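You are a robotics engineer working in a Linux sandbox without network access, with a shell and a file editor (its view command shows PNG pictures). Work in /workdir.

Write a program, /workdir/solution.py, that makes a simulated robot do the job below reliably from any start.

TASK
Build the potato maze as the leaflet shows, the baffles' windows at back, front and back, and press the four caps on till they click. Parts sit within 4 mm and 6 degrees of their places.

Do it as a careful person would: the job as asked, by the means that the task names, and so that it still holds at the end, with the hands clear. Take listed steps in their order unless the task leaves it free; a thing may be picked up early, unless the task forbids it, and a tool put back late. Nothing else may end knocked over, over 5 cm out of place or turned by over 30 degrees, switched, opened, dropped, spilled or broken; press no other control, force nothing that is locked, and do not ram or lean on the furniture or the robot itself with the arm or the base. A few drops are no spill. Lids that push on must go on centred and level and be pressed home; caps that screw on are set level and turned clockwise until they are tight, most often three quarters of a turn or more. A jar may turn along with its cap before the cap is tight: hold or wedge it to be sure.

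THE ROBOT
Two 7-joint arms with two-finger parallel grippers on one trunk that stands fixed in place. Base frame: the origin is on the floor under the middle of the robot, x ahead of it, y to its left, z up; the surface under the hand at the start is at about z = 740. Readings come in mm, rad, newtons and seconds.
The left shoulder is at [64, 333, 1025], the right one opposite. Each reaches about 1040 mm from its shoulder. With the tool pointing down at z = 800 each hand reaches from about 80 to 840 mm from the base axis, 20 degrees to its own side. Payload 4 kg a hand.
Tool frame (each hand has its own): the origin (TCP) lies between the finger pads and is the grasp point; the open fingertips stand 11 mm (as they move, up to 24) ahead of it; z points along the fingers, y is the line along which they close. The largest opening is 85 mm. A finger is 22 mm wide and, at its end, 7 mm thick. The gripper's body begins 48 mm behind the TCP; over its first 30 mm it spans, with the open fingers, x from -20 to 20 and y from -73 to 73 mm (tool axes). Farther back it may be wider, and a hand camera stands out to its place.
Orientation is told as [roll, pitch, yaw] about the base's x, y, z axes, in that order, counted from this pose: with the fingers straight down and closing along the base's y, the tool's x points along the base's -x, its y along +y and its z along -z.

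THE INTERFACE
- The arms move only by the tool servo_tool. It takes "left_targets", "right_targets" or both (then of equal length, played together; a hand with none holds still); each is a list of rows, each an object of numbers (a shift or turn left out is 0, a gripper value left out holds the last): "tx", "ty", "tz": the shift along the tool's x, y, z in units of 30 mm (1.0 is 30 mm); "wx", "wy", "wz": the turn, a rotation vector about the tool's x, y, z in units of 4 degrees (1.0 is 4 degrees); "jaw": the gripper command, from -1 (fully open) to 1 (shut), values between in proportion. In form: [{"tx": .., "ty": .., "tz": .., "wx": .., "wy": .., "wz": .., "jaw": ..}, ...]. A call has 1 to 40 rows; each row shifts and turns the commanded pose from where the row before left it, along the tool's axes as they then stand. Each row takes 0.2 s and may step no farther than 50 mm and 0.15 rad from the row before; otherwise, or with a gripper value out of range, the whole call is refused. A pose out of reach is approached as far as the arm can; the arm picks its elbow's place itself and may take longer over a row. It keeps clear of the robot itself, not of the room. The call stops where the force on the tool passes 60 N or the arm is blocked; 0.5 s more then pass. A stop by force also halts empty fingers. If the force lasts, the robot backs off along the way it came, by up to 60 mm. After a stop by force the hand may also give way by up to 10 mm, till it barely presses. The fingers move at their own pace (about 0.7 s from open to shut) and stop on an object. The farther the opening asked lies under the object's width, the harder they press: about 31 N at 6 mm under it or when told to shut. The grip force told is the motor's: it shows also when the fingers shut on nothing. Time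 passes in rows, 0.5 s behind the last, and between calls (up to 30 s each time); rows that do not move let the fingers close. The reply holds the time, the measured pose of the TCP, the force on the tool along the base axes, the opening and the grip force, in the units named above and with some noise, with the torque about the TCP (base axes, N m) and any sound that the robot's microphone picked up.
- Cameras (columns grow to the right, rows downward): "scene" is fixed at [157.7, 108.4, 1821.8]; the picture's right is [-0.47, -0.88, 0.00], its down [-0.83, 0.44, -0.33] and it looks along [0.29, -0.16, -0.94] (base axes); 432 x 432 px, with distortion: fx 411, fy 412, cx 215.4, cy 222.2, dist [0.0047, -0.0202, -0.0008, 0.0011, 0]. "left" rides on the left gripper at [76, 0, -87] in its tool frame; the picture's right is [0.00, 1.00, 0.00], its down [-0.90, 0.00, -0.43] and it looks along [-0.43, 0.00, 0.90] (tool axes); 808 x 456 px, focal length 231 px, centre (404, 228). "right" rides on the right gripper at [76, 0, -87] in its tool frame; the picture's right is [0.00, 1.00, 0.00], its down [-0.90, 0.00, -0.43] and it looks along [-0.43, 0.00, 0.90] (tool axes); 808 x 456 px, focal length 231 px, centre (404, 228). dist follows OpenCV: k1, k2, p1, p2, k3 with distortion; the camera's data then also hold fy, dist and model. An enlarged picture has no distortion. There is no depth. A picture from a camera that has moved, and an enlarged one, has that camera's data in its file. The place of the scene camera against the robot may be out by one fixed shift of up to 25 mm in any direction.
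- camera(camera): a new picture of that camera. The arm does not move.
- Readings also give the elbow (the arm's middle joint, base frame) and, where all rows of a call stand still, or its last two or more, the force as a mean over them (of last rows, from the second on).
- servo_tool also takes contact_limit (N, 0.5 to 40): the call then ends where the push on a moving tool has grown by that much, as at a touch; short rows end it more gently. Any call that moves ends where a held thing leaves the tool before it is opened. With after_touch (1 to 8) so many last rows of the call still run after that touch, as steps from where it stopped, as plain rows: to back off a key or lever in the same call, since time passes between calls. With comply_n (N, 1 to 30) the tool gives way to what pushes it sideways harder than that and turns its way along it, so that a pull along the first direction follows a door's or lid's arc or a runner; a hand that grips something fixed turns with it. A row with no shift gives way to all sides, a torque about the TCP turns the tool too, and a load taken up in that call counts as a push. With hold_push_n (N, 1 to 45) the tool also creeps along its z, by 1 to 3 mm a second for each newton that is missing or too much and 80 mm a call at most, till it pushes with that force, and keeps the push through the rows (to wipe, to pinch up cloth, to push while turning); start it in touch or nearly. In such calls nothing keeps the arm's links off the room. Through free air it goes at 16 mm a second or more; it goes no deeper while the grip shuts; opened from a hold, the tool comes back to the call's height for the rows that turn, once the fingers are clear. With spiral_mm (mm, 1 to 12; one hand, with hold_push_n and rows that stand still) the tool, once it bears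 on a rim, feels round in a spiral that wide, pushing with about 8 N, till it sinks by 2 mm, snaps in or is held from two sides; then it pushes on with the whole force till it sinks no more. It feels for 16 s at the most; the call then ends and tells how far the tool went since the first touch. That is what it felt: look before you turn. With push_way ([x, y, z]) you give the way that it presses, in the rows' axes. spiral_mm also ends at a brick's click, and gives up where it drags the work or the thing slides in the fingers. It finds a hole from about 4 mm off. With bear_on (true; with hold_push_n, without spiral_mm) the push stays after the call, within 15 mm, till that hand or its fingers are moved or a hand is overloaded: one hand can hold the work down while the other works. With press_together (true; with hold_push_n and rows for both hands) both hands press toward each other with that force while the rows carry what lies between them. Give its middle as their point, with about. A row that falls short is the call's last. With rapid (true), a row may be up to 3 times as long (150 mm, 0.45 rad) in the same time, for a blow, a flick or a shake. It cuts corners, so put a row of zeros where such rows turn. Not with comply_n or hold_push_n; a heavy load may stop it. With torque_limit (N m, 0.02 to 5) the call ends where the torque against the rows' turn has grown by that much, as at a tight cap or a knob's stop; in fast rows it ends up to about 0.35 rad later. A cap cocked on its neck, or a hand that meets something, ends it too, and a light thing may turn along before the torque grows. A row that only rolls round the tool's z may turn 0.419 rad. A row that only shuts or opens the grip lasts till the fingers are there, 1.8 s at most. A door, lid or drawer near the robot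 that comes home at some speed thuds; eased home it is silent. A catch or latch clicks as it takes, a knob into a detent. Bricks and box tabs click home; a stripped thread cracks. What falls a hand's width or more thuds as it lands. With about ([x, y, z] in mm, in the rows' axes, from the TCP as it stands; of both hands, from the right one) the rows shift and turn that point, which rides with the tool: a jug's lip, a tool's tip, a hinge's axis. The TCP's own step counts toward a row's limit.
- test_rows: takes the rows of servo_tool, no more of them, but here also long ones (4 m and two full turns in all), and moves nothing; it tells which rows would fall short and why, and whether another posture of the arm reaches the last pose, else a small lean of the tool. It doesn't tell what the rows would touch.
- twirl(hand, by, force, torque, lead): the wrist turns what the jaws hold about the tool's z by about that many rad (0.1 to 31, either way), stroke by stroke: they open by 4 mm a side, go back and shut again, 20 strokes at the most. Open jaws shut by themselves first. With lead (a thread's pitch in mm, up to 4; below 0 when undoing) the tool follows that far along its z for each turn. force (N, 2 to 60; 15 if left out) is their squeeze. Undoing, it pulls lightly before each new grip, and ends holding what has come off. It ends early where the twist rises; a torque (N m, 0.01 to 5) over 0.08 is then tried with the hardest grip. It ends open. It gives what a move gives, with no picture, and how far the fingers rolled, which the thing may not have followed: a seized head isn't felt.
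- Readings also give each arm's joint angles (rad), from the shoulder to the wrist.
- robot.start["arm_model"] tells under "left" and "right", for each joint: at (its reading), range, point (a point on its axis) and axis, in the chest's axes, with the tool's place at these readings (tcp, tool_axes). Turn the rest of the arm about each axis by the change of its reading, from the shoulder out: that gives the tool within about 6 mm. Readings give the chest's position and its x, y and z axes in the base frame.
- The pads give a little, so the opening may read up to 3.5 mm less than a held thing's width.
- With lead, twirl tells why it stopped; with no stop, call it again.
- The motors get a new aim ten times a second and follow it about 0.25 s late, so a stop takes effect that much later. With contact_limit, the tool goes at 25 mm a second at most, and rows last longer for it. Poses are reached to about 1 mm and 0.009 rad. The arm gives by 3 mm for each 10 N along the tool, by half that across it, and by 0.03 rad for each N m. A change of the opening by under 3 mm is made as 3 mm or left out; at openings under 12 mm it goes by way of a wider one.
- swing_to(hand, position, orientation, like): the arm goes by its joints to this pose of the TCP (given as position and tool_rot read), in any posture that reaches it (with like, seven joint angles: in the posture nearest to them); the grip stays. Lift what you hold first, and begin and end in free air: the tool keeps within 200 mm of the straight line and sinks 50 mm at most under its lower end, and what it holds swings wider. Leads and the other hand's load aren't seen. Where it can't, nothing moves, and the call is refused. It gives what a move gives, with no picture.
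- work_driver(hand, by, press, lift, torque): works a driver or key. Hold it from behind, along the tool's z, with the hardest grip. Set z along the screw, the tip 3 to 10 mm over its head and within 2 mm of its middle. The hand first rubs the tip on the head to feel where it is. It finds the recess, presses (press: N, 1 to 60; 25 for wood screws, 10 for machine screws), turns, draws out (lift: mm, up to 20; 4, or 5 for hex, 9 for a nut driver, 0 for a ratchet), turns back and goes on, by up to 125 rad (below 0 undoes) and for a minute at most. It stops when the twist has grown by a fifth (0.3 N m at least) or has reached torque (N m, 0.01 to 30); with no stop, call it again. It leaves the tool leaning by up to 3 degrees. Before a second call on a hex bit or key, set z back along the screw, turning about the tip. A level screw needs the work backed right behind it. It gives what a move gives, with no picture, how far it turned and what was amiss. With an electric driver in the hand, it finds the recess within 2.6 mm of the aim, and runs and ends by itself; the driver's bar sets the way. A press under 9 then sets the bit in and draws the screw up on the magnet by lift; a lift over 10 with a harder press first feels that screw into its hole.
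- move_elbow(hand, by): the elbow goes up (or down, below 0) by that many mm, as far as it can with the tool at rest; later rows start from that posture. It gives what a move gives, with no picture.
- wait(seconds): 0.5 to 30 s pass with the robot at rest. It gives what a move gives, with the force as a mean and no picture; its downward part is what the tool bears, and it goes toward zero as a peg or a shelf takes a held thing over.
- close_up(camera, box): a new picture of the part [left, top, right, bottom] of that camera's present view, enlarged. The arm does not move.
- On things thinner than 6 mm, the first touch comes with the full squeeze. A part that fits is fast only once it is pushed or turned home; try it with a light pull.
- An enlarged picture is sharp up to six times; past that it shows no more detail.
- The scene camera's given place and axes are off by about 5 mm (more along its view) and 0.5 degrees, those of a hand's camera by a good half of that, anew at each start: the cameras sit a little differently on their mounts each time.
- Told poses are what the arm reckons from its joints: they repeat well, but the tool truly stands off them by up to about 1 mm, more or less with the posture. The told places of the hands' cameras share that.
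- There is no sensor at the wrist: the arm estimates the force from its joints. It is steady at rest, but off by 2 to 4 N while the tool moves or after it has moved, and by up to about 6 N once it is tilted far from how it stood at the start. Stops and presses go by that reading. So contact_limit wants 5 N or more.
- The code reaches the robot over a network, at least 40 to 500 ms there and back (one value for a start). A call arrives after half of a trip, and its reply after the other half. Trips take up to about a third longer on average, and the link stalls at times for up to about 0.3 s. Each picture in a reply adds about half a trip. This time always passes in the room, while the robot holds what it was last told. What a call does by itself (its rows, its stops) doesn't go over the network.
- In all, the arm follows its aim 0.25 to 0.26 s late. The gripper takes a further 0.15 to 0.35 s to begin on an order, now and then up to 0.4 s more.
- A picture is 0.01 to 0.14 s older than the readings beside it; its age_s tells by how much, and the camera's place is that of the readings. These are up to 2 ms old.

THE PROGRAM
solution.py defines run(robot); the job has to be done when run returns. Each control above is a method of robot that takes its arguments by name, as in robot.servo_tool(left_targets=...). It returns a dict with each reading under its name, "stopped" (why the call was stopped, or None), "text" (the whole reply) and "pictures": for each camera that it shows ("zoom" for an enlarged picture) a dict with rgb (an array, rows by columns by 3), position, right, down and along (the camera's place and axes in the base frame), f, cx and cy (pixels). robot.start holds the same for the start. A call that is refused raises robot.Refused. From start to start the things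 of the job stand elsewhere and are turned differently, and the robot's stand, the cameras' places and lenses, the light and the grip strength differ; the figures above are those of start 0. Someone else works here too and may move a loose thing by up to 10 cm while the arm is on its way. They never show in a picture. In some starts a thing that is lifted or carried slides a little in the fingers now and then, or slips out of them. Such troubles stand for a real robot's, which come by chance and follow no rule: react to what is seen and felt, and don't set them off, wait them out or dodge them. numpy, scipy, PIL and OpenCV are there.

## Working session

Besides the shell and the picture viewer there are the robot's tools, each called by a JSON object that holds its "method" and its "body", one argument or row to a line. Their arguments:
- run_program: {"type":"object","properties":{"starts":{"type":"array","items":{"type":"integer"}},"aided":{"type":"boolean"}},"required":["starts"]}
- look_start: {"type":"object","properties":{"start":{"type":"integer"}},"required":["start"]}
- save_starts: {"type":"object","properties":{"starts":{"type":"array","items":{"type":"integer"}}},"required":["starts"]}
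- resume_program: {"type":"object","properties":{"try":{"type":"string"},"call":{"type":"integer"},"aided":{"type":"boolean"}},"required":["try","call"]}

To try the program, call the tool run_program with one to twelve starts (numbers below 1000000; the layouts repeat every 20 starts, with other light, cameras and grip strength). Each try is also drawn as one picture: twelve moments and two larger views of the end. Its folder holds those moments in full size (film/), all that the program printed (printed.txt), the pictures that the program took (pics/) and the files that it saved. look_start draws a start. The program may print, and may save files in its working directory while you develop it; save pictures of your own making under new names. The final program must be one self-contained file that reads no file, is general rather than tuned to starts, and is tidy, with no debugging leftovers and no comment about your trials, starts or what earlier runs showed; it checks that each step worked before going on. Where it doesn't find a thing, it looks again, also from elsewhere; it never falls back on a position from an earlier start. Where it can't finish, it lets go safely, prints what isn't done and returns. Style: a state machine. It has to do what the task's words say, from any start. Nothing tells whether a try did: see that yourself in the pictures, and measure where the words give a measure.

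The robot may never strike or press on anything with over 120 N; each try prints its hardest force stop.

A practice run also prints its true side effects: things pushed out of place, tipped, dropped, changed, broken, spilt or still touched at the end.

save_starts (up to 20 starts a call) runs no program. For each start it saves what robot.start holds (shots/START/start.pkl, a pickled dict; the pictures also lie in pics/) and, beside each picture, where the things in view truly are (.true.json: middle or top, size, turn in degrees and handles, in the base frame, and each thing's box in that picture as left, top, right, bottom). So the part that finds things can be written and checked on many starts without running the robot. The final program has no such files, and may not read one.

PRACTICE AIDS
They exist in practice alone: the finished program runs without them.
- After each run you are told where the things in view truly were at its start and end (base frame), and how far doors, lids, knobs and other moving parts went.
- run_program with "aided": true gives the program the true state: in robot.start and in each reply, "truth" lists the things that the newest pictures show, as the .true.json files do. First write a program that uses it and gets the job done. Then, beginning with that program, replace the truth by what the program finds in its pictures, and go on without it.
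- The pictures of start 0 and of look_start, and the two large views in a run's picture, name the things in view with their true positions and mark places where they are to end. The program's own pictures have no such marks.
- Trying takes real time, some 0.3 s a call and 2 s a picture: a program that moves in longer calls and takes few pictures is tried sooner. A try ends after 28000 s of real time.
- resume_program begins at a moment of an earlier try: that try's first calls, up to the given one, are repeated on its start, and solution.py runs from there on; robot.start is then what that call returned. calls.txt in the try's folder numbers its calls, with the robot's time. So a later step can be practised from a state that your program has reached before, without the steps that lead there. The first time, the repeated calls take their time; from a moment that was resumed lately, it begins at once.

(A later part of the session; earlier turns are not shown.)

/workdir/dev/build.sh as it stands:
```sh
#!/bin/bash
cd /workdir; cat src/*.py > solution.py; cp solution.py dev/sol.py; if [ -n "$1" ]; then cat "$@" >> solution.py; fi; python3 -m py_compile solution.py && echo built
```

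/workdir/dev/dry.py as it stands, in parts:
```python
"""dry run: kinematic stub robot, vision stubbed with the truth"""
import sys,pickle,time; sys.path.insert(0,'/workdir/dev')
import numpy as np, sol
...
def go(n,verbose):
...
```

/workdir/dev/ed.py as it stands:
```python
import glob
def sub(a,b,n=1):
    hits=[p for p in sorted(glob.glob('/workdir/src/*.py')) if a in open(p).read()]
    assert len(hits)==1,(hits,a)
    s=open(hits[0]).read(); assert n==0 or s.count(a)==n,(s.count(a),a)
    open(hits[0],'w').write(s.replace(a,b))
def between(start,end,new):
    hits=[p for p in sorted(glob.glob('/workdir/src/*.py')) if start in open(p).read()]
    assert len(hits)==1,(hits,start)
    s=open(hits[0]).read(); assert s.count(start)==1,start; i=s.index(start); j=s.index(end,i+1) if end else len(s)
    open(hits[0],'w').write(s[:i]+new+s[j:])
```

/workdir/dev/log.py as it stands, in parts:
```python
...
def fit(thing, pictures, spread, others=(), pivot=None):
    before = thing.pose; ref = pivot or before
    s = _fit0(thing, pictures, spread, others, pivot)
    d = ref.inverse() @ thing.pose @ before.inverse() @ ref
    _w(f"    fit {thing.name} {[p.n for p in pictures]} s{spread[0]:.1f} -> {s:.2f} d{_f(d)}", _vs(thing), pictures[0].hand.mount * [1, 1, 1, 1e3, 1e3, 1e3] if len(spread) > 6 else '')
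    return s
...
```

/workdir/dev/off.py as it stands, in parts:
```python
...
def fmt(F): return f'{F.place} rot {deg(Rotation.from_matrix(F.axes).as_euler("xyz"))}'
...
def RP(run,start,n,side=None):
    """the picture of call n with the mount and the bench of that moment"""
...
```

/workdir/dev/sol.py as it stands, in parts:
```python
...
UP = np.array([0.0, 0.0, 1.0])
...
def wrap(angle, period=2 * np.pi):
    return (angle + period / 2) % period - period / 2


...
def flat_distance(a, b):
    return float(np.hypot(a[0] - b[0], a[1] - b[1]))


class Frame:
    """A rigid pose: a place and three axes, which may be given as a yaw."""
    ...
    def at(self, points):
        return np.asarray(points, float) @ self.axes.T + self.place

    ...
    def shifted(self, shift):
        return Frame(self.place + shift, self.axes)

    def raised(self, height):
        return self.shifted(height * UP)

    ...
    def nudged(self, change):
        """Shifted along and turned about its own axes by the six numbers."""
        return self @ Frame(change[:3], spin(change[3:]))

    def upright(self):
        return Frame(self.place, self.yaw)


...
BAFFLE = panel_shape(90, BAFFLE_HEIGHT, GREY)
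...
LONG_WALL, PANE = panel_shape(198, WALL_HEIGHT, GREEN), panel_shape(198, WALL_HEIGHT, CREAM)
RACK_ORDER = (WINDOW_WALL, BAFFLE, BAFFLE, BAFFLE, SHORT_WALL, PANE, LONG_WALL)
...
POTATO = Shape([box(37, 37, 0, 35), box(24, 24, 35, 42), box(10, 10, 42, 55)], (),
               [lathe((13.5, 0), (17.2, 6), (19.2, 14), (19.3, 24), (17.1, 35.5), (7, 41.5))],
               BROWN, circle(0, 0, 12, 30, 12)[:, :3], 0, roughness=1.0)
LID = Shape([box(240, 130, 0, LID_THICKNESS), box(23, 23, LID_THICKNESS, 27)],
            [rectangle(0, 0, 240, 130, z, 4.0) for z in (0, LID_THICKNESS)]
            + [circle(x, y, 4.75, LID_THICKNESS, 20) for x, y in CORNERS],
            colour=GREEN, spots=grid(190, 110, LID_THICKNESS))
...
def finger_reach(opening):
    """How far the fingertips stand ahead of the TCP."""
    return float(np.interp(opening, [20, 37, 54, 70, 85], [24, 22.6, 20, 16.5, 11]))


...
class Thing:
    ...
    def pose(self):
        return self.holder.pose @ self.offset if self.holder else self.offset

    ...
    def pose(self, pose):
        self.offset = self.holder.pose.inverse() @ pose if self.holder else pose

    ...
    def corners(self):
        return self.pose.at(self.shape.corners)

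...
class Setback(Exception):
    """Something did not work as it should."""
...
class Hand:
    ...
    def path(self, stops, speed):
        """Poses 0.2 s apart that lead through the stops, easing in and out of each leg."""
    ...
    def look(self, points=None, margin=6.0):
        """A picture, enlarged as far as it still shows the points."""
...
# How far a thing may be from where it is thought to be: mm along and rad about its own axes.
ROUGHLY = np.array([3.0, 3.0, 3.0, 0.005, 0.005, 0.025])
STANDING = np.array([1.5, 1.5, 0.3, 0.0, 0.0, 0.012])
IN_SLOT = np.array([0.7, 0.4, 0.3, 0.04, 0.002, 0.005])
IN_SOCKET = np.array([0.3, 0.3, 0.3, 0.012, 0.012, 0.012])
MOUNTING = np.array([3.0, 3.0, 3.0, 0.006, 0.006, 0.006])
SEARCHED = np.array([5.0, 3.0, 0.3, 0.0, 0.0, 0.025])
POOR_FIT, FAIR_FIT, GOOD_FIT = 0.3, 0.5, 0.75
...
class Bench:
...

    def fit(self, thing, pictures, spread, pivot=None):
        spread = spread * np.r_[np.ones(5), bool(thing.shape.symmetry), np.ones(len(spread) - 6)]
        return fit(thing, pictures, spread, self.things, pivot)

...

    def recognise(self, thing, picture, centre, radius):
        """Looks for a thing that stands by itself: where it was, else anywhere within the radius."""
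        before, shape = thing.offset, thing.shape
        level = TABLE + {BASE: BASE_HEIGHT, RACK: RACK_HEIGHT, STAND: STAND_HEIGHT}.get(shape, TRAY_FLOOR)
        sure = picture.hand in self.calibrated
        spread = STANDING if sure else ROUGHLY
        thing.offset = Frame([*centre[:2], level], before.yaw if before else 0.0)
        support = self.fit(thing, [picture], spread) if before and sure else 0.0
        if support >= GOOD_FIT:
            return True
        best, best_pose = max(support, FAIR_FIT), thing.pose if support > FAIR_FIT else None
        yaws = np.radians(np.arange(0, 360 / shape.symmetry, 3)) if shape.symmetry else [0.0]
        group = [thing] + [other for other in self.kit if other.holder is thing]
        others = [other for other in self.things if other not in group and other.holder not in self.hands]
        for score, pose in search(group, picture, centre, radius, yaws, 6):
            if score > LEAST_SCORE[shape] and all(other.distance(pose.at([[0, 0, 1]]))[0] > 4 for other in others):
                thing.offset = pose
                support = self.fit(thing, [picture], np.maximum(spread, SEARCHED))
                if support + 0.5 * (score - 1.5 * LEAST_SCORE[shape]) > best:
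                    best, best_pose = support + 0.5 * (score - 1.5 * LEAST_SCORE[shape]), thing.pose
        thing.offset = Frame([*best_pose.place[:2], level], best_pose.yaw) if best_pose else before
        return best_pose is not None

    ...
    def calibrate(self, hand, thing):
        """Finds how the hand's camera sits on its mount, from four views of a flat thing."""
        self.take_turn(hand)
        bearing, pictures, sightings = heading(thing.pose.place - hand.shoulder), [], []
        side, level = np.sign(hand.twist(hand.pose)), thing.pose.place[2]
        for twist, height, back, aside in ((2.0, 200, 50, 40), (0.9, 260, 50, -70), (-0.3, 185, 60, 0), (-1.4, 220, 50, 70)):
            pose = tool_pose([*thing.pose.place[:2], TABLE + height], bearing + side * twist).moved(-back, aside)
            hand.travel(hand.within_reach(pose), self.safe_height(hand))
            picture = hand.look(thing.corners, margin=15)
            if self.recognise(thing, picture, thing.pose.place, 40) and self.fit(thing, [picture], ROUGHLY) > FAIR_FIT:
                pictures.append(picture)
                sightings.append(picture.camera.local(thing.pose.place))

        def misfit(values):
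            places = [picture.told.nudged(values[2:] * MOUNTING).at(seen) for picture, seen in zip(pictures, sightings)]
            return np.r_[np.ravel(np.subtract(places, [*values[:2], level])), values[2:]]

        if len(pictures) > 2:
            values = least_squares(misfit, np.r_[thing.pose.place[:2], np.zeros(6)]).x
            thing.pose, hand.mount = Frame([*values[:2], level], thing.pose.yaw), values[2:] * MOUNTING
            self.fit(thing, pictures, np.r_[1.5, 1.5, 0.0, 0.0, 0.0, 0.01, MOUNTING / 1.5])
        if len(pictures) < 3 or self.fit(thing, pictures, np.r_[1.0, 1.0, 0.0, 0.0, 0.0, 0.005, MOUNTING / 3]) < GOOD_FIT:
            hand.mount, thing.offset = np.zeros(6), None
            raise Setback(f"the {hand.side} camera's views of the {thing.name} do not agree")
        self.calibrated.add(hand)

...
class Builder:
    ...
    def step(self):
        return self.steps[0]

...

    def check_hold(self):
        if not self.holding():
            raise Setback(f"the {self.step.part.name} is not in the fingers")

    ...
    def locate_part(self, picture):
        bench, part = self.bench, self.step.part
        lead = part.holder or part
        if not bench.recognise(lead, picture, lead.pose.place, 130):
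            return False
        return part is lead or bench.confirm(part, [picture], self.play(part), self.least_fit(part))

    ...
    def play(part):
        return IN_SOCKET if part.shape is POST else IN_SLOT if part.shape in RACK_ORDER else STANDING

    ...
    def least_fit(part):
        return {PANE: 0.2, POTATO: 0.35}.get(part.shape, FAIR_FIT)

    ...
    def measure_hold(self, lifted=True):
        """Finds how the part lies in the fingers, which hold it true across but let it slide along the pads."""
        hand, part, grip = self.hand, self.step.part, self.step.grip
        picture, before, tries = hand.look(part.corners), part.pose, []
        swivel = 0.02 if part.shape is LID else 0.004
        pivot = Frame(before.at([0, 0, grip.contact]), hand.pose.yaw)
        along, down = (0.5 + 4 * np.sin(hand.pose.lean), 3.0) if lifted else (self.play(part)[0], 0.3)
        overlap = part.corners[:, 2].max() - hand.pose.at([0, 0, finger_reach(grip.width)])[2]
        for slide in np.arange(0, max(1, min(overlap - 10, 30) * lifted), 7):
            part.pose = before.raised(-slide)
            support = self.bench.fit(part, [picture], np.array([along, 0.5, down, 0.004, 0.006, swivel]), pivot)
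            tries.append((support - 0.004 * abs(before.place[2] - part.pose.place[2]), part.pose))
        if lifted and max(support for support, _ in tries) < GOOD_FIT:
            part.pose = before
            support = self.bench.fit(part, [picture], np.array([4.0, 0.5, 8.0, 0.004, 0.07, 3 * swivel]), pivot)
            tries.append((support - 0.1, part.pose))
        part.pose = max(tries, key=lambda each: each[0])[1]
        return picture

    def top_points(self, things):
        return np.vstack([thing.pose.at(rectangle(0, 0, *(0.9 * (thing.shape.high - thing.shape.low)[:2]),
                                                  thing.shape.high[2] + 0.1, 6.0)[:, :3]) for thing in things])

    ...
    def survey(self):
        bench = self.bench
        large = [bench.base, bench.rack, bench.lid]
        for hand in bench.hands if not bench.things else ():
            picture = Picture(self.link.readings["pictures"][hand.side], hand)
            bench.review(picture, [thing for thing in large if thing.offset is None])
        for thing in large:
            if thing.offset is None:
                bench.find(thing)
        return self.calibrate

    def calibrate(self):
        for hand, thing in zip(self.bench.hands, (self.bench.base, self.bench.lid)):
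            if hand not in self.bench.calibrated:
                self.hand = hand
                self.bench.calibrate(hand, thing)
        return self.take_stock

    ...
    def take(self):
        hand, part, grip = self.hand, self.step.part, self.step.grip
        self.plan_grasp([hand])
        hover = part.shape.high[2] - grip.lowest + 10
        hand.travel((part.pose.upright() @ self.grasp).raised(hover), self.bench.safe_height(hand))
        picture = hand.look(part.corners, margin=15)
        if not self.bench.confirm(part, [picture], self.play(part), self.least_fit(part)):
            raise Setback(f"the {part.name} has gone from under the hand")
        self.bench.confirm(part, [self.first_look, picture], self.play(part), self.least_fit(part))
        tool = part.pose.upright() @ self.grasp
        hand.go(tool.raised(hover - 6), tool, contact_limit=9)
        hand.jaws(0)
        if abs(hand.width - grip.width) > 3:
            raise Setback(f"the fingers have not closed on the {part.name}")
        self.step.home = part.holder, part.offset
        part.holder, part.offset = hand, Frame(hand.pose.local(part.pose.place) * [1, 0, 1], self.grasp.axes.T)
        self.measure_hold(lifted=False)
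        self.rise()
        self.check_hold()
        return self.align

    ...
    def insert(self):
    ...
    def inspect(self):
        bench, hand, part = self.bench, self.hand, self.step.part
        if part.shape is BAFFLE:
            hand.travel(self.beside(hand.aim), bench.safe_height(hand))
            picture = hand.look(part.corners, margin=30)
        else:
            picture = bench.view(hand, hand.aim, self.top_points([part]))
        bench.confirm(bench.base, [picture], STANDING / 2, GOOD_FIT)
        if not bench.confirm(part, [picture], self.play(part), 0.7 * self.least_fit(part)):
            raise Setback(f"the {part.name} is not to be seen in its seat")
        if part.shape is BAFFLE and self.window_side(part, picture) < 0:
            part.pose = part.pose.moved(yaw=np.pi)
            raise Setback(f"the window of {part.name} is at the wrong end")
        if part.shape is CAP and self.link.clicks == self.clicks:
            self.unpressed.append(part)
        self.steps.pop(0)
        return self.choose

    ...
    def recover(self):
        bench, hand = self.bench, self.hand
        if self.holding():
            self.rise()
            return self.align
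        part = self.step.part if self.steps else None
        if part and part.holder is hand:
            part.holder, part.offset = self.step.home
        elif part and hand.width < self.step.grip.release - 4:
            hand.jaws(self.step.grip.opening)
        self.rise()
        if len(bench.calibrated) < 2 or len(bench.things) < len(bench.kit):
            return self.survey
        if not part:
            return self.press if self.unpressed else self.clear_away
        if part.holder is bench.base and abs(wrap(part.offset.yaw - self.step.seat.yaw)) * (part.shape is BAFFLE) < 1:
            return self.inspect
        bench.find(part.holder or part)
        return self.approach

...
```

```bash
cd /workdir && python3 - <<'EOF'
import sys; sys.path.insert(0,'/workdir/dev')
from ed import *
between("    def fit(self, thing, pictures, spread, pivot=None):","    def recognise",'''    def fit(self, thing, pictures, spread, pivot=None, starts=()):
        """Fits the thing from where it is and from any other starts; the best fit, the nearer the better, remains."""
        spread = spread * np.r_[np.ones(5), bool(thing.shape.symmetry), np.ones(len(spread) - 6)]
        before, tries = thing.pose, []
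        for start in (before, *starts):
            thing.pose = start
            support = fit(thing, pictures, spread, self.things, pivot)
            tries.append((support - 0.004 * np.linalg.norm(thing.pose.place - before.place), support, thing.pose))
        _, support, thing.pose = max(tries, key=lambda each: each[0])
        return support

    def confirm(self, thing, pictures, spread, least=FAIR_FIT, starts=()):
        """Refines the thing's pose if the pictures show it about there."""
        before = thing.offset
        if self.fit(thing, pictures, spread, starts=starts) >= least:
            return True
        thing.offset = before
        return False

''')
sub("ROUGHLY = np.array([3.0, 3.0, 3.0, 0.005, 0.005, 0.025])","ROUGHLY = np.array([5.0, 5.0, 3.0, 0.005, 0.005, 0.025])")
sub("MOUNTING = np.array([3.0, 3.0, 3.0, 0.006, 0.006, 0.006])","MOUNTING = np.array([3.0, 3.0, 5.0, 0.006, 0.006, 0.006])")
sub("""            if self.recognise(thing, picture, thing.pose.place, 40) and self.fit(thing, [picture], ROUGHLY) > FAIR_FIT:
""","""            if self.recognise(thing, picture, thing.pose.place, 40) and self.confirm(
                    thing, [picture], ROUGHLY, starts=[thing.pose.raised(z) for z in (-14, -7, 7, 14)]):
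""")
sub("""        for hand, thing in zip(self.bench.hands, (self.bench.base, self.bench.lid)):
            if hand not in self.bench.calibrated:
                self.hand = hand
                self.bench.calibrate(hand, thing)
""","""        bench = self.bench
        for hand, things in zip(bench.hands, ((bench.base, bench.rack), (bench.lid, bench.base))):
            if hand not in bench.calibrated:
                self.hand = hand
                bench.calibrate(hand, things[self.setbacks % 2])
""")
between("        picture, before, tries = hand.look(part.corners), part.pose, []","    def top_points",'''        picture, before = hand.look(part.corners), part.pose
        swivel = 0.02 if part.shape is LID else 0.004
        pivot = Frame(before.at([0, 0, grip.contact]), hand.pose.yaw)
        along, down = (0.5 + 4 * np.sin(hand.pose.lean), 3.0) if lifted else (self.play(part)[0], 0.3)
        overlap = part.corners[:, 2].max() - hand.pose.at([0, 0, finger_reach(grip.width)])[2]
        slides = [before.raised(-slide) for slide in (7, 14, 21, 28) if lifted and slide < overlap - 10]
        support = self.bench.fit(part, [picture], np.array([along, 0.5, down, 0.004, 0.006, swivel]), pivot, slides)
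        if support < GOOD_FIT and lifted:
            near, part.pose = part.pose, before
            if self.bench.fit(part, [picture], np.array([4.0, 0.5, 8.0, 0.004, 0.07, 3 * swivel]), pivot) < support + 0.1:
                part.pose = near
        return picture

''')
sub("""        return part is lead or bench.confirm(part, [picture], self.play(part), self.least_fit(part))""",
"""        leanings = [part.pose.upright().nudged([0, 0, 0, lean, 0, 0]) for lean in (-0.08, 0.08) if part.shape in RACK_ORDER]
        return part is lead or bench.confirm(part, [picture], self.play(part), self.least_fit(part), leanings)""")
sub("return {PANE: 0.2, POTATO: 0.35}.get(part.shape, FAIR_FIT)","return 0.2 if part.shape is PANE else FAIR_FIT")
sub("""        hand.go(tool.raised(hover - 6), tool, contact_limit=9)""","""        top = part.shape.high * UP
        hand.go(tool.raised(hover - 6).shifted(part.pose.at(top) - part.pose.upright().at(top)), tool, contact_limit=9)""")
sub("""            raise Setback(f"the window of {part.name} is at the wrong end")
""","""        if not self.seated():
            raise Setback(f"the {part.name} does not sit as it should")
""")
sub("""        if part.holder is bench.base and abs(wrap(part.offset.yaw - self.step.seat.yaw)) * (part.shape is BAFFLE) < 1:""","""        if self.seated():""")
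sub("""    def check_hold(self):""","""    def seated(self):
        part, seat = self.step.part, self.seat()
        turned_round = part.shape is BAFFLE and abs(wrap(part.pose.yaw - seat.yaw)) > 1
        return part.holder is self.bench.base and flat_distance(part.pose.place, seat.place) < 3 and not turned_round

    def check_hold(self):""")
EOF
dev/build.sh dev/log.py; python3 dev/dry.py 10 | cut -c1-250; cat > dev/t8.py <<'EOF'
import sys; sys.path.insert(0,'/workdir/dev')
from off import *
for n in (14,16,18,20):
    p,b=RP(19,66,n); b.recognise(b.lid,p,b.lid.pose.place,40); s=b.fit(b.lid,[p],ROUGHLY,starts=[b.lid.pose.raised(z) for z in (-14, -7, 7, 14)]); print(n,round(s,2),b.lid.pose.place-[566,-305,744])
for n in (267,272):
    p,b=RP(19,23,n); part=b.panels[4]; b.calibrated.add(p.hand); b.recognise(b.rack,p,b.rack.pose.place,130)
    s=b.fit(part,[p],IN_SLOT,starts=[part.pose.upright().nudged([0, 0, 0, lean, 0, 0]) for lean in (-0.08, 0.08)]); print(n,s,fmt(part.offset))
EOF
python3 dev/t8.py
```

```text
built
The potato maze is built.
10 poL0/41 poL0/41 baL0/53 baL0/50 baL0/47 poR0/69 poR0/-131 poR0/-125 poR0/73 wiL12/50 shL0/59 loL0/-33 clL0/-43 liR0/-29 caR0/24 caR0/-56 caR12/-86 caR12/64 | spare 30 short 265 bend -15 apart 304 twist 136 clear pos5.0 bat6.2 bas4.9 wis5.9 sht6.2 
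14 0.94 [ 1.19 -5.87 -8.32]
16 0.98 [-4.78 -2.52 -8.63]
18 0.92 [-4.56  4.   -8.24]
20 0.93 [ 1.59  6.49 -8.38]
267 0.8107591048146842 [ -0.69  39.97 -15.2 ] rot [-5.24 -0.02 -0.07]
272 0.8178454321031626 [ -0.68  39.97 -15.29] rot [-5.14 -0.02 -0.03]
```

{"method": "run_program", "body": {
  "starts": [66,62,61,64,65,67,73,74,76,77,78,79],
  "aided": true
}}

```text
start 66: the program ran to its end; ended at 759 s after 467 calls; force stops 0; side effects: none; picture: runs/020_start66/film.png
truly, at the start (base frame, mm): maze base middle [428.0, 20.0, 752.0], turned 153.0 degrees; window wall middle [389.0, 364.0, 791.0], turned -70.0 degrees; black baffle middle [426.0, 378.0, 798.0], turned -70.0 degrees; black baffle middle [464.0, 391.0, 798.0], turned -70.0 degrees; black baffle middle [502.0, 405.0, 798.0], turned -70.0 degrees; short wall middle [540.0, 418.0, 791.0], turned -70.0 degrees; clear pane middle [577.0, 432.0, 791.0], turned -70.0 degrees; long wall middle [615.0, 445.0, 791.0], turned -70.0 degrees; corner post middle [444.0, -245.0, 811.0], turned -80.0 degrees; corner post middle [453.0, -298.0, 811.0], turned -80.0 degrees; corner post middle [463.0, -351.0, 811.0], turned -80.0 degrees; corner post middle [472.0, -404.0, 811.0], turned -80.0 degrees; clay pot middle [365.0, -255.0, 762.0], turned -80.0 degrees; seed potato middle [377.0, -327.0, 772.0], turned -80.0 degrees; maze lid middle [566.0, -305.0, 757.0], turned -80.0 degrees; post cap middle [414.0, -378.0, 752.0], turned 100.0 degrees
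truly, at the end (base frame, mm): maze base middle [428.0, 20.0, 752.0], turned 153.0 degrees; window wall middle [334.0, 67.0, 808.0], turned -117.0 degrees; black baffle middle [442.0, 13.0, 801.0], turned -117.0 degrees; black baffle middle [405.0, 31.0, 801.0], turned 63.0 degrees; black baffle middle [369.0, 50.0, 801.0], turned -117.0 degrees; short wall middle [522.0, -28.0, 808.0], turned -117.0 degrees; clear pane middle [451.0, 64.0, 809.0], turned -27.0 degrees; long wall middle [406.0, -25.0, 809.0], turned -27.0 degrees; corner post middle [499.0, -73.0, 809.0], turned -117.0 degrees; corner post middle [312.0, 23.0, 809.0], turned -27.0 degrees; corner post middle [357.0, 112.0, 809.0], turned -27.0 degrees; corner post middle [544.0, 16.0, 809.0], turned -27.0 degrees; clay pot middle [482.0, -8.0, 776.0], turned -62.0 degrees; seed potato middle [482.0, -6.0, 812.0], turned 73.0 degrees; maze lid middle [429.0, 20.0, 867.0], turned -28.0 degrees; post cap middle [499.0, -73.0, 868.0], turned 148.0 degrees
The potato maze is built.
calls 467 clock 759 real 1053

start 62: the program ran to its end; ended at 819 s after 497 calls; force stops 0; side effects: none; picture: runs/020_start62/film.png
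truly, at the start (base frame, mm): maze base middle [486.0, 36.0, 752.0], turned -32.0 degrees; window wall middle [353.0, 292.0, 791.0], turned -72.0 degrees; black baffle middle [390.0, 305.0, 798.0], turned -72.0 degrees; black baffle middle [428.0, 317.0, 798.0], turned -72.0 degrees; black baffle middle [466.0, 330.0, 798.0], turned -72.0 degrees; short wall middle [504.0, 342.0, 791.0], turned -72.0 degrees; clear pane middle [542.0, 355.0, 791.0], turned -72.0 degrees; long wall middle [580.0, 368.0, 791.0], turned -72.0 degrees; corner post middle [424.0, -193.0, 811.0], turned -94.0 degrees; corner post middle [420.0, -246.0, 811.0], turned -94.0 degrees; corner post middle [416.0, -300.0, 811.0], turned -94.0 degrees; corner post middle [411.0, -354.0, 811.0], turned -94.0 degrees; clay pot middle [345.0, -182.0, 762.0], turned -94.0 degrees; seed potato middle [339.0, -255.0, 772.0], turned -94.0 degrees; maze lid middle [527.0, -282.0, 757.0], turned -94.0 degrees; post cap middle [361.0, -314.0, 752.0], turned 86.0 degrees
truly, at the end (base frame, mm): maze base middle [486.0, 36.0, 752.0], turned -32.0 degrees; window wall middle [576.0, -19.0, 808.0], turned -122.0 degrees; black baffle middle [471.0, 45.0, 801.0], turned 58.0 degrees; black baffle middle [503.0, 25.0, 801.0], turned -122.0 degrees; black baffle middle [538.0, 4.0, 801.0], turned 58.0 degrees; short wall middle [396.0, 90.0, 808.0], turned -121.0 degrees; clear pane middle [460.0, -8.0, 809.0], turned -31.0 degrees; long wall middle [513.0, 78.0, 809.0], turned -31.0 degrees; corner post middle [423.0, 133.0, 809.0], turned 148.0 degrees; corner post middle [602.0, 23.0, 809.0], turned -32.0 degrees; corner post middle [549.0, -62.0, 809.0], turned -32.0 degrees; corner post middle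 [370.0, 48.0, 809.0], turned -32.0 degrees; clay pot middle [434.0, 68.0, 776.0], turned -125.0 degrees; seed potato middle [435.0, 67.0, 812.0], turned -171.0 degrees; maze lid middle [486.0, 35.0, 867.0], turned -32.0 degrees; post cap middle [370.0, 48.0, 868.0], turned 89.0 degrees
[#319 insert] Setback: the clear pane has not gone into its seat.
The potato maze is built.
calls 497 clock 819 real 1113

start 61: the program ran to its end; ended at 498 s after 293 calls; force stops 0; side effects: none; picture: runs/020_start61/film.png
truly, at the start (base frame, mm): maze base middle [609.0, 85.0, 752.0], turned -89.0 degrees; window wall middle [459.0, 388.0, 791.0], turned -84.0 degrees; black baffle middle [499.0, 393.0, 798.0], turned -84.0 degrees; black baffle middle [539.0, 397.0, 798.0], turned -84.0 degrees; black baffle middle [578.0, 402.0, 798.0], turned -84.0 degrees; short wall middle [618.0, 406.0, 791.0], turned -84.0 degrees; clear pane middle [658.0, 411.0, 791.0], turned -84.0 degrees; long wall middle [698.0, 415.0, 791.0], turned -84.0 degrees; corner post middle [530.0, -214.0, 811.0], turned -82.0 degrees; corner post middle [537.0, -268.0, 811.0], turned -82.0 degrees; corner post middle [544.0, -321.0, 811.0], turned -82.0 degrees; corner post middle [552.0, -375.0, 811.0], turned -82.0 degrees; clay pot middle [450.0, -221.0, 762.0], turned -82.0 degrees; seed potato middle [460.0, -293.0, 772.0], turned -82.0 degrees; maze lid middle [650.0, -280.0, 757.0], turned -82.0 degrees; post cap middle [494.0, -346.0, 752.0], turned 98.0 degrees
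truly, at the end (base frame, mm): maze base middle [609.0, 85.0, 752.0], turned -89.0 degrees; window wall middle [742.0, -114.0, 750.0], turned -13.0 degrees; black baffle middle [610.0, 99.0, 801.0], turned 1.0 degrees; black baffle middle [611.0, 58.0, 801.0], turned -179.0 degrees; black baffle middle [610.0, 22.0, 801.0], turned 1.0 degrees; short wall middle [618.0, 406.0, 791.0], turned -84.0 degrees; clear pane middle [658.0, 411.0, 791.0], turned -84.0 degrees; long wall middle [698.0, 415.0, 791.0], turned -84.0 degrees; corner post middle [658.0, 190.0, 809.0], turned -89.0 degrees; corner post middle [661.0, -19.0, 809.0], turned -89.0 degrees; corner post middle [561.0, -21.0, 809.0], turned 91.0 degrees; corner post middle [557.0, 189.0, 809.0], turned -89.0 degrees; clay pot middle [609.0, 146.0, 776.0], turned -96.0 degrees; seed potato middle [609.0, 145.0, 812.0], turned -108.0 degrees; maze lid middle [650.0, -280.0, 757.0], turned -82.0 degrees; post cap middle [494.0, -346.0, 752.0], turned 98.0 degrees
[#265 insert] Setback: the left hand did not get where it should: stopped in row 1 (left hand): the held thing left the tool; the commanded pose is now the measured one.
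[#269 approach] Setback: the window wall is not where it was.
[#274 approach] Setback: the window wall is not where it was.
[#278 approach] Setback: the window wall is not where it was.
[#282 approach] Setback: the window wall is not where it was.
[#287 approach] Setback: the window wall is not where it was.
[#291 approach] Setback: the window wall is not where it was.
Not done: fit window wall, fit short wall, fit long wall, fit clear pane, fit lid, fit cap 1, fit cap 2, fit cap 3, fit cap 4.
calls 293 clock 498 real 660

start 64: the program ran to its end; ended at 867 s after 528 calls; force stops 0; side effects: none; picture: runs/020_start64/film.png
truly, at the start (base frame, mm): maze base middle [535.0, 107.0, 752.0], turned 8.0 degrees; window wall middle [407.0, 358.0, 791.0], turned -97.0 degrees; black baffle middle [447.0, 353.0, 798.0], turned -97.0 degrees; black baffle middle [487.0, 348.0, 798.0], turned -97.0 degrees; black baffle middle [526.0, 343.0, 798.0], turned -97.0 degrees; short wall middle [566.0, 338.0, 791.0], turned -97.0 degrees; clear pane middle [606.0, 334.0, 791.0], turned -97.0 degrees; long wall middle [646.0, 329.0, 791.0], turned -97.0 degrees; corner post middle [496.0, -150.0, 811.0], turned -81.0 degrees; corner post middle [505.0, -203.0, 811.0], turned -81.0 degrees; corner post middle [513.0, -256.0, 811.0], turned -81.0 degrees; corner post middle [522.0, -310.0, 811.0], turned -81.0 degrees; clay pot middle [416.0, -159.0, 762.0], turned -81.0 degrees; seed potato middle [428.0, -231.0, 772.0], turned -81.0 degrees; maze lid middle [617.0, -212.0, 757.0], turned -81.0 degrees; post cap middle [464.0, -283.0, 752.0], turned 99.0 degrees
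truly, at the end (base frame, mm): maze base middle [535.0, 107.0, 752.0], turned 8.0 degrees; window wall middle [639.0, 120.0, 808.0], turned 98.0 degrees; black baffle middle [517.0, 104.0, 801.0], turned 98.0 degrees; black baffle middle [555.0, 110.0, 801.0], turned -82.0 degrees; black baffle middle [599.0, 115.0, 801.0], turned 98.0 degrees; short wall middle [431.0, 93.0, 808.0], turned 98.0 degrees; clear pane middle [543.0, 57.0, 809.0], turned -172.0 degrees; long wall middle [530.0, 156.0, 809.0], turned -172.0 degrees; corner post middle [425.0, 142.0, 809.0], turned -172.0 degrees; corner post middle [633.0, 170.0, 809.0], turned 8.0 degrees; corner post middle [646.0, 71.0, 809.0], turned 8.0 degrees; corner post middle [438.0, 43.0, 809.0], turned -82.0 degrees; clay pot middle [475.0, 99.0, 776.0], turned -118.0 degrees; seed potato middle [476.0, 99.0, 812.0], turned -138.0 degrees; maze lid middle [534.0, 107.0, 867.0], turned 8.0 degrees; post cap middle [633.0, 170.0, 868.0], turned 152.0 degrees
[#47 take] Setback: the potato has gone from under the hand.
[#330 insert] Setback: the clear pane has not gone into its seat.
[#341 insert] Setback: the clear pane has not gone into its seat.
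[#352 insert] Setback: the clear pane has not gone into its seat.
The potato maze is built.
calls 528 clock 867 real 1185

start 65: the program ran to its end; ended at 875 s after 482 calls; force stops 0; side effects: none; picture: runs/020_start65/film.png
truly, at the start (base frame, mm): maze base middle [416.0, 31.0, 752.0], turned 48.0 degrees; window wall middle [328.0, 365.0, 791.0], turned -88.0 degrees; black baffle middle [368.0, 367.0, 798.0], turned -88.0 degrees; black baffle middle [408.0, 369.0, 798.0], turned -88.0 degrees; black baffle middle [448.0, 370.0, 798.0], turned -88.0 degrees; short wall middle [488.0, 372.0, 791.0], turned -88.0 degrees; clear pane middle [528.0, 374.0, 791.0], turned -88.0 degrees; long wall middle [568.0, 376.0, 791.0], turned -88.0 degrees; corner post middle [425.0, -215.0, 811.0], turned -96.0 degrees; corner post middle [419.0, -268.0, 811.0], turned -96.0 degrees; corner post middle [414.0, -322.0, 811.0], turned -96.0 degrees; corner post middle [408.0, -376.0, 811.0], turned -96.0 degrees; clay pot middle [345.0, -203.0, 762.0], turned -96.0 degrees; seed potato middle [338.0, -275.0, 772.0], turned -96.0 degrees; maze lid middle [526.0, -307.0, 757.0], turned -96.0 degrees; post cap middle [359.0, -335.0, 752.0], turned 84.0 degrees
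truly, at the end (base frame, mm): maze base middle [416.0, 31.0, 752.0], turned 48.0 degrees; window wall middle [486.0, 108.0, 808.0], turned 138.0 degrees; black baffle middle [404.0, 17.0, 801.0], turned 138.0 degrees; black baffle middle [433.0, 50.0, 801.0], turned -42.0 degrees; black baffle middle [459.0, 78.0, 801.0], turned 138.0 degrees; short wall middle [347.0, -48.0, 808.0], turned 138.0 degrees; clear pane middle [454.0, -2.0, 809.0], turned -132.0 degrees; long wall middle [379.0, 64.0, 809.0], turned -132.0 degrees; corner post middle [309.0, -14.0, 809.0], turned -132.0 degrees; corner post middle [448.0, 142.0, 809.0], turned -132.0 degrees; corner post middle [523.0, 76.0, 809.0], turned -132.0 degrees; corner post middle [384.0, -81.0, 809.0], turned -42.0 degrees; clay pot middle [376.0, -15.0, 776.0], turned -93.0 degrees; seed potato middle [376.0, -14.0, 812.0], turned -108.0 degrees; maze lid middle [415.0, 30.0, 868.0], turned -132.0 degrees; post cap middle [309.0, -14.0, 868.0], turned 88.0 degrees
[#410 take] Setback: the cap 4 has gone from under the hand.
The potato maze is built.
calls 482 clock 875 real 1129

start 67: the program ran to its end; ended at 249 s after 119 calls; force stops 0; side effects: mz seed is still touched; picture: runs/020_start67/film.png
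truly, at the start (base frame, mm): maze base middle [454.0, 59.0, 752.0], turned -14.0 degrees; window wall middle [375.0, 365.0, 791.0], turned -99.0 degrees; black baffle middle [414.0, 358.0, 798.0], turned -99.0 degrees; black baffle middle [453.0, 352.0, 798.0], turned -99.0 degrees; black baffle middle [493.0, 345.0, 798.0], turned -99.0 degrees; short wall middle [533.0, 339.0, 791.0], turned -99.0 degrees; clear pane middle [572.0, 333.0, 791.0], turned -99.0 degrees; long wall middle [612.0, 326.0, 791.0], turned -99.0 degrees; corner post middle [437.0, -151.0, 811.0], turned -86.0 degrees; corner post middle [441.0, -205.0, 811.0], turned -86.0 degrees; corner post middle [445.0, -259.0, 811.0], turned -86.0 degrees; corner post middle [448.0, -313.0, 811.0], turned -86.0 degrees; clay pot middle [357.0, -152.0, 762.0], turned -86.0 degrees; seed potato middle [362.0, -225.0, 772.0], turned -86.0 degrees; maze lid middle [552.0, -224.0, 757.0], turned -86.0 degrees; post cap middle [393.0, -280.0, 752.0], turned 94.0 degrees
truly, at the end (base frame, mm): maze base middle [454.0, 59.0, 752.0], turned -14.0 degrees; window wall middle [375.0, 365.0, 791.0], turned -99.0 degrees; black baffle middle [414.0, 358.0, 798.0], turned -99.0 degrees; black baffle middle [453.0, 352.0, 798.0], turned -99.0 degrees; black baffle middle [493.0, 345.0, 798.0], turned -99.0 degrees; short wall middle [533.0, 339.0, 791.0], turned -99.0 degrees; clear pane middle [572.0, 333.0, 791.0], turned -99.0 degrees; long wall middle [612.0, 326.0, 791.0], turned -99.0 degrees; corner post middle [437.0, -151.0, 811.0], turned -86.0 degrees; corner post middle [441.0, -205.0, 811.0], turned -86.0 degrees; corner post middle [445.0, -259.0, 811.0], turned -86.0 degrees; corner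 post middle [448.0, -313.0, 811.0], turned -86.0 degrees; clay pot middle [396.0, 74.0, 776.0], turned -104.0 degrees; seed potato middle [344.0, -543.0, 942.0], turned 178.0 degrees; maze lid middle [552.0, -224.0, 757.0], turned -86.0 degrees; post cap middle [393.0, -280.0, 752.0], turned 94.0 degrees
[#52 take] Setback: the right hand did not get where it should: stopped in row 10 (right hand): the held thing left the tool; the commanded pose is now the measured one.
[#62 take] Setback: the fingers have not closed on the potato.
[#73 take] Setback: the fingers have not closed on the potato.
[#84 take] Setback: the fingers have not closed on the potato.
[#95 take] Setback: the fingers have not closed on the potato.
[#106 take] Setback: the fingers have not closed on the potato.
[#117 take] Setback: the fingers have not closed on the potato.
Not done: fit potato, fit baffle 1, fit baffle 2, fit baffle 3, fit post 1, fit post 2, fit post 3, fit post 4, fit window wall, fit short wall, fit long wall, fit clear pane, fit lid, fit cap 1, fit cap 2, fit cap 3, fit cap 4.
calls 119 clock 249 real 307

start 73: the program ran to its end; ended at 924 s after 521 calls; force stops 0; side effects: none; picture: runs/020_start73/film.png
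truly, at the start (base frame, mm): maze base middle [436.0, 125.0, 752.0], turned 19.0 degrees; window wall middle [364.0, 413.0, 791.0], turned -81.0 degrees; black baffle middle [403.0, 419.0, 798.0], turned -81.0 degrees; black baffle middle [443.0, 425.0, 798.0], turned -81.0 degrees; black baffle middle [482.0, 431.0, 798.0], turned -81.0 degrees; short wall middle [522.0, 437.0, 791.0], turned -81.0 degrees; clear pane middle [562.0, 443.0, 791.0], turned -81.0 degrees; long wall middle [601.0, 449.0, 791.0], turned -81.0 degrees; corner post middle [464.0, -222.0, 811.0], turned -91.0 degrees; corner post middle [463.0, -276.0, 811.0], turned -91.0 degrees; corner post middle [462.0, -330.0, 811.0], turned -91.0 degrees; corner post middle [461.0, -384.0, 811.0], turned -91.0 degrees; clay pot middle [384.0, -217.0, 762.0], turned -91.0 degrees; seed potato middle [382.0, -290.0, 772.0], turned -91.0 degrees; maze lid middle [572.0, -306.0, 757.0], turned -91.0 degrees; post cap middle [408.0, -347.0, 752.0], turned 89.0 degrees
truly, at the end (base frame, mm): maze base middle [436.0, 125.0, 752.0], turned 19.0 degrees; window wall middle [536.0, 158.0, 808.0], turned 109.0 degrees; black baffle middle [419.0, 119.0, 801.0], turned 109.0 degrees; black baffle middle [458.0, 132.0, 801.0], turned -71.0 degrees; black baffle middle [500.0, 146.0, 801.0], turned 109.0 degrees; short wall middle [337.0, 91.0, 808.0], turned 109.0 degrees; clear pane middle [452.0, 78.0, 809.0], turned -161.0 degrees; long wall middle [421.0, 172.0, 809.0], turned -162.0 degrees; corner post middle [321.0, 139.0, 809.0], turned -161.0 degrees; corner post middle [552.0, 111.0, 809.0], turned -161.0 degrees; corner post middle [352.0, 44.0, 809.0], turned -71.0 degrees; clay pot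 middle [379.0, 106.0, 776.0], turned -101.0 degrees; maze lid middle [436.0, 126.0, 867.0], turned 18.0 degrees; post cap middle [321.0, 139.0, 868.0], turned 138.0 degrees; post cap middle [353.0, 44.0, 868.0], turned 153.0 degrees; post cap middle [520.0, 206.0, 868.0], turned -87.0 degrees
[#19 calibrate] Setback: the right camera's views of the lid do not agree.
The potato maze is built.
calls 521 clock 924 real 1187

start 74: the program ran to its end; ended at 301 s after 158 calls; force stops 0; side effects: none; picture: runs/020_start74/film.png
truly, at the start (base frame, mm): maze base middle [558.0, 219.0, 752.0], turned -175.0 degrees; window wall middle [450.0, 534.0, 791.0], turned -94.0 degrees; black baffle middle [490.0, 532.0, 798.0], turned -94.0 degrees; black baffle middle [530.0, 529.0, 798.0], turned -94.0 degrees; black baffle middle [570.0, 527.0, 798.0], turned -94.0 degrees; short wall middle [610.0, 524.0, 791.0], turned -94.0 degrees; clear pane middle [650.0, 522.0, 791.0], turned -94.0 degrees; long wall middle [690.0, 519.0, 791.0], turned -94.0 degrees; corner post middle [575.0, -28.0, 811.0], turned -92.0 degrees; corner post middle [573.0, -82.0, 811.0], turned -92.0 degrees; corner post middle [571.0, -136.0, 811.0], turned -92.0 degrees; corner post middle [569.0, -190.0, 811.0], turned -92.0 degrees; clay pot middle [496.0, -21.0, 762.0], turned -92.0 degrees; seed potato middle [493.0, -94.0, 772.0], turned -92.0 degrees; maze lid middle [682.0, -113.0, 757.0], turned -92.0 degrees; post cap middle [517.0, -152.0, 752.0], turned 88.0 degrees
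truly, at the end (base frame, mm): maze base middle [558.0, 219.0, 752.0], turned -175.0 degrees; window wall middle [450.0, 534.0, 791.0], turned -94.0 degrees; black baffle middle [576.0, 221.0, 801.0], turned -85.0 degrees; black baffle middle [532.0, 217.0, 801.0], turned 95.0 degrees; black baffle middle [497.0, 214.0, 801.0], turned -85.0 degrees; short wall middle [610.0, 524.0, 791.0], turned -94.0 degrees; clear pane middle [650.0, 522.0, 791.0], turned -94.0 degrees; long wall middle [690.0, 519.0, 791.0], turned -94.0 degrees; corner post middle [575.0, -28.0, 811.0], turned -92.0 degrees; corner post middle [573.0, -82.0, 811.0], turned -92.0 degrees; corner post middle [571.0, -136.0, 811.0], turned -92.0 degrees; corner post middle [569.0, -190.0, 811.0], turned -92.0 degrees; clay pot middle [618.0, 224.0, 776.0], turned -176.0 degrees; seed potato middle [618.0, 226.0, 812.0], turned -17.0 degrees; maze lid middle [682.0, -113.0, 757.0], turned -92.0 degrees; post cap middle [517.0, -152.0, 752.0], turned 88.0 degrees
[#128 insert] Setback: the left hand did not get where it should: stopped in row 6 (left hand): the held thing left the tool; the commanded pose is now the measured one.
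[#133 approach] Setback: the baffle 3 is not where it was.
[#137 approach] Setback: the baffle 3 is not where it was.
[#142 approach] Setback: the baffle 3 is not where it was.
[#147 approach] Setback: the baffle 3 is not where it was.
[#152 approach] Setback: the baffle 3 is not where it was.
[#157 approach] Setback: the baffle 3 is not where it was.
Not done: fit baffle 3, fit post 1, fit post 2, fit post 3, fit post 4, fit window wall, fit short wall, fit long wall, fit clear pane, fit lid, fit cap 1, fit cap 2, fit cap 3, fit cap 4.
calls 158 clock 301 real 386

start 76: the program ran to its end; ended at 966 s after 497 calls; force stops 0; side effects: none; picture: runs/020_start76/film.png
truly, at the start (base frame, mm): maze base middle [536.0, 22.0, 752.0], turned 112.0 degrees; window wall middle [422.0, 446.0, 791.0], turned -85.0 degrees; black baffle middle [462.0, 450.0, 798.0], turned -85.0 degrees; black baffle middle [502.0, 454.0, 798.0], turned -85.0 degrees; black baffle middle [542.0, 457.0, 798.0], turned -85.0 degrees; short wall middle [582.0, 461.0, 791.0], turned -85.0 degrees; clear pane middle [622.0, 465.0, 791.0], turned -85.0 degrees; long wall middle [661.0, 468.0, 791.0], turned -85.0 degrees; corner post middle [504.0, -223.0, 811.0], turned -87.0 degrees; corner post middle [508.0, -277.0, 811.0], turned -87.0 degrees; corner post middle [511.0, -331.0, 811.0], turned -87.0 degrees; corner post middle [514.0, -385.0, 811.0], turned -87.0 degrees; clay pot middle [424.0, -224.0, 762.0], turned -87.0 degrees; seed potato middle [429.0, -297.0, 772.0], turned -87.0 degrees; maze lid middle [619.0, -298.0, 757.0], turned -87.0 degrees; post cap middle [459.0, -352.0, 752.0], turned 93.0 degrees
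truly, at the end (base frame, mm): maze base middle [536.0, 22.0, 752.0], turned 112.0 degrees; window wall middle [497.0, 120.0, 808.0], turned -158.0 degrees; black baffle middle [544.0, 2.0, 801.0], turned -158.0 degrees; black baffle middle [529.0, 41.0, 801.0], turned 22.0 degrees; black baffle middle [511.0, 84.0, 801.0], turned -158.0 degrees; short wall middle [576.0, -76.0, 808.0], turned -158.0 degrees; clear pane middle [583.0, 41.0, 809.0], turned 112.0 degrees; long wall middle [490.0, 2.0, 809.0], turned 112.0 degrees; corner post middle [529.0, -94.0, 809.0], turned -158.0 degrees; corner post middle [450.0, 100.0, 809.0], turned 112.0 degrees; corner post middle [543.0, 138.0, 809.0], turned 112.0 degrees; corner post middle [622.0, -57.0, 809.0], turned 22.0 degrees; clay pot middle [559.0, -34.0, 776.0], turned -65.0 degrees; seed potato middle [560.0, -34.0, 812.0], turned -96.0 degrees; maze lid middle [536.0, 22.0, 867.0], turned -68.0 degrees; post cap middle [529.0, -94.0, 868.0], turned -174.0 degrees
[#331 take] Setback: the right hand did not get where it should: stopped in row 9 (right hand): the held thing left the tool; the commanded pose is now the measured one.
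The potato maze is built.
calls 497 clock 966 real 1214

start 77: the program ran to its end; ended at 814 s after 513 calls; force stops 0; side effects: none; picture: runs/020_start77/film.png
truly, at the start (base frame, mm): maze base middle [539.0, 98.0, 752.0], turned -132.0 degrees; window wall middle [419.0, 420.0, 791.0], turned -92.0 degrees; black baffle middle [459.0, 418.0, 798.0], turned -92.0 degrees; black baffle middle [499.0, 416.0, 798.0], turned -92.0 degrees; black baffle middle [539.0, 415.0, 798.0], turned -92.0 degrees; short wall middle [579.0, 413.0, 791.0], turned -92.0 degrees; clear pane middle [619.0, 411.0, 791.0], turned -92.0 degrees; long wall middle [659.0, 409.0, 791.0], turned -92.0 degrees; corner post middle [494.0, -140.0, 811.0], turned -92.0 degrees; corner post middle [492.0, -194.0, 811.0], turned -92.0 degrees; corner post middle [490.0, -248.0, 811.0], turned -92.0 degrees; corner post middle [487.0, -302.0, 811.0], turned -92.0 degrees; clay pot middle [414.0, -133.0, 762.0], turned -92.0 degrees; seed potato middle [411.0, -205.0, 772.0], turned -92.0 degrees; maze lid middle [601.0, -225.0, 757.0], turned -92.0 degrees; post cap middle [436.0, -264.0, 752.0], turned 88.0 degrees
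truly, at the end (base frame, mm): maze base middle [539.0, 98.0, 752.0], turned -132.0 degrees; window wall middle [470.0, 19.0, 808.0], turned 139.0 degrees; black baffle middle [551.0, 112.0, 801.0], turned -42.0 degrees; black baffle middle [525.0, 83.0, 801.0], turned 138.0 degrees; black baffle middle [496.0, 50.0, 801.0], turned -42.0 degrees; short wall middle [610.0, 176.0, 808.0], turned 138.0 degrees; clear pane middle [502.0, 132.0, 809.0], turned -132.0 degrees; long wall middle [577.0, 65.0, 809.0], turned -132.0 degrees; corner post middle [646.0, 143.0, 809.0], turned -132.0 degrees; corner post middle [506.0, -14.0, 809.0], turned -132.0 degrees; corner post middle [431.0, 53.0, 809.0], turned -132.0 degrees; corner post middle [572.0, 209.0, 809.0], turned -132.0 degrees; clay pot middle [580.0, 143.0, 776.0], turned -14.0 degrees; seed potato middle [580.0, 142.0, 812.0], turned -30.0 degrees; maze lid middle [539.0, 98.0, 867.0], turned -133.0 degrees; post cap middle [646.0, 143.0, 868.0], turned 31.0 degrees
The potato maze is built.
calls 513 clock 814 real 1146

start 78: the program ran to its end; ended at 300 s after 101 calls; force stops 0; side effects: none; picture: runs/020_start78/film.png
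truly, at the start (base frame, mm): maze base middle [423.0, 157.0, 752.0], turned 77.0 degrees; window wall middle [319.0, 457.0, 791.0], turned -81.0 degrees; black baffle middle [358.0, 463.0, 798.0], turned -81.0 degrees; black baffle middle [398.0, 469.0, 798.0], turned -81.0 degrees; black baffle middle [437.0, 475.0, 798.0], turned -81.0 degrees; short wall middle [477.0, 482.0, 791.0], turned -81.0 degrees; clear pane middle [516.0, 488.0, 791.0], turned -81.0 degrees; long wall middle [556.0, 494.0, 791.0], turned -81.0 degrees; corner post middle [364.0, -142.0, 811.0], turned -81.0 degrees; corner post middle [372.0, -195.0, 811.0], turned -81.0 degrees; corner post middle [380.0, -249.0, 811.0], turned -81.0 degrees; corner post middle [388.0, -302.0, 811.0], turned -81.0 degrees; clay pot middle [284.0, -150.0, 762.0], turned -81.0 degrees; seed potato middle [295.0, -222.0, 772.0], turned -81.0 degrees; maze lid middle [485.0, -206.0, 757.0], turned -81.0 degrees; post cap middle [330.0, -274.0, 752.0], turned 99.0 degrees
truly, at the end (base frame, mm): maze base middle [423.0, 157.0, 752.0], turned 77.0 degrees; window wall middle [319.0, 457.0, 791.0], turned -81.0 degrees; black baffle middle [358.0, 463.0, 798.0], turned -81.0 degrees; black baffle middle [398.0, 469.0, 798.0], turned -81.0 degrees; black baffle middle [437.0, 475.0, 798.0], turned -81.0 degrees; short wall middle [477.0, 482.0, 791.0], turned -81.0 degrees; clear pane middle [516.0, 488.0, 791.0], turned -81.0 degrees; long wall middle [556.0, 494.0, 791.0], turned -81.0 degrees; corner post middle [364.0, -142.0, 811.0], turned -81.0 degrees; corner post middle [372.0, -195.0, 811.0], turned -81.0 degrees; corner post middle [380.0, -249.0, 811.0], turned -81.0 degrees; corner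 post middle [388.0, -302.0, 811.0], turned -81.0 degrees; clay pot middle [410.0, 98.0, 776.0], turned -79.0 degrees; seed potato middle [262.0, 509.0, 759.0], turned -164.0 degrees; maze lid middle [485.0, -206.0, 757.0], turned -81.0 degrees; post cap middle [330.0, -274.0, 752.0], turned 99.0 degrees
[#53 take] Setback: the left hand did not get where it should: stopped in row 7 (left hand): the held thing left the tool; the commanded pose is now the measured one.
[#56 align] Setback: the potato is not in the fingers.
[#65 recover] Setback: the potato is nowhere to be seen.
[#76 recover] Setback: the potato is nowhere to be seen.
[#84 recover] Setback: the potato is nowhere to be seen.
[#92 recover] Setback: the potato is nowhere to be seen.
[#100 recover] Setback: the potato is nowhere to be seen.
Not done: fit potato, fit baffle 1, fit baffle 2, fit baffle 3, fit post 1, fit post 2, fit post 3, fit post 4, fit window wall, fit short wall, fit long wall, fit clear pane, fit lid, fit cap 1, fit cap 2, fit cap 3, fit cap 4.
calls 101 clock 299 real 316

start 79: the program ran to its end; ended at 763 s after 488 calls; force stops 0; side effects: none; picture: runs/020_start79/film.png
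truly, at the start (base frame, mm): maze base middle [507.0, -4.0, 752.0], turned 159.0 degrees; window wall middle [429.0, 322.0, 791.0], turned -78.0 degrees; black baffle middle [468.0, 330.0, 798.0], turned -78.0 degrees; black baffle middle [507.0, 338.0, 798.0], turned -78.0 degrees; black baffle middle [546.0, 346.0, 798.0], turned -78.0 degrees; short wall middle [585.0, 354.0, 791.0], turned -78.0 degrees; clear pane middle [625.0, 362.0, 791.0], turned -78.0 degrees; long wall middle [664.0, 370.0, 791.0], turned -78.0 degrees; corner post middle [484.0, -278.0, 811.0], turned -92.0 degrees; corner post middle [482.0, -332.0, 811.0], turned -92.0 degrees; corner post middle [481.0, -386.0, 811.0], turned -92.0 degrees; corner post middle [479.0, -440.0, 811.0], turned -92.0 degrees; clay pot middle [404.0, -271.0, 762.0], turned -92.0 degrees; seed potato middle [402.0, -344.0, 772.0], turned -92.0 degrees; maze lid middle [591.0, -362.0, 757.0], turned -92.0 degrees; post cap middle [427.0, -402.0, 752.0], turned 88.0 degrees
truly, at the end (base frame, mm): maze base middle [507.0, -4.0, 752.0], turned 159.0 degrees; window wall middle [409.0, 34.0, 808.0], turned -111.0 degrees; black baffle middle [527.0, -12.0, 801.0], turned -111.0 degrees; black baffle middle [486.0, 3.0, 801.0], turned 69.0 degrees; black baffle middle [445.0, 20.0, 801.0], turned -111.0 degrees; short wall middle [606.0, -42.0, 808.0], turned -111.0 degrees; clear pane middle [526.0, 43.0, 809.0], turned -21.0 degrees; long wall middle [490.0, -51.0, 809.0], turned -21.0 degrees; corner post middle [587.0, -89.0, 809.0], turned -111.0 degrees; corner post middle [391.0, -13.0, 809.0], turned 159.0 degrees; corner post middle [427.0, 80.0, 809.0], turned -21.0 degrees; corner post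 middle [623.0, 5.0, 809.0], turned 69.0 degrees; clay pot middle [564.0, -26.0, 776.0], turned -68.0 degrees; seed potato middle [564.0, -24.0, 812.0], turned 54.0 degrees; maze lid middle [507.0, -5.0, 867.0], turned -21.0 degrees; post cap middle [587.0, -89.0, 868.0], turned -159.0 degrees
The potato maze is built.
calls 488 clock 763 real 1069
```

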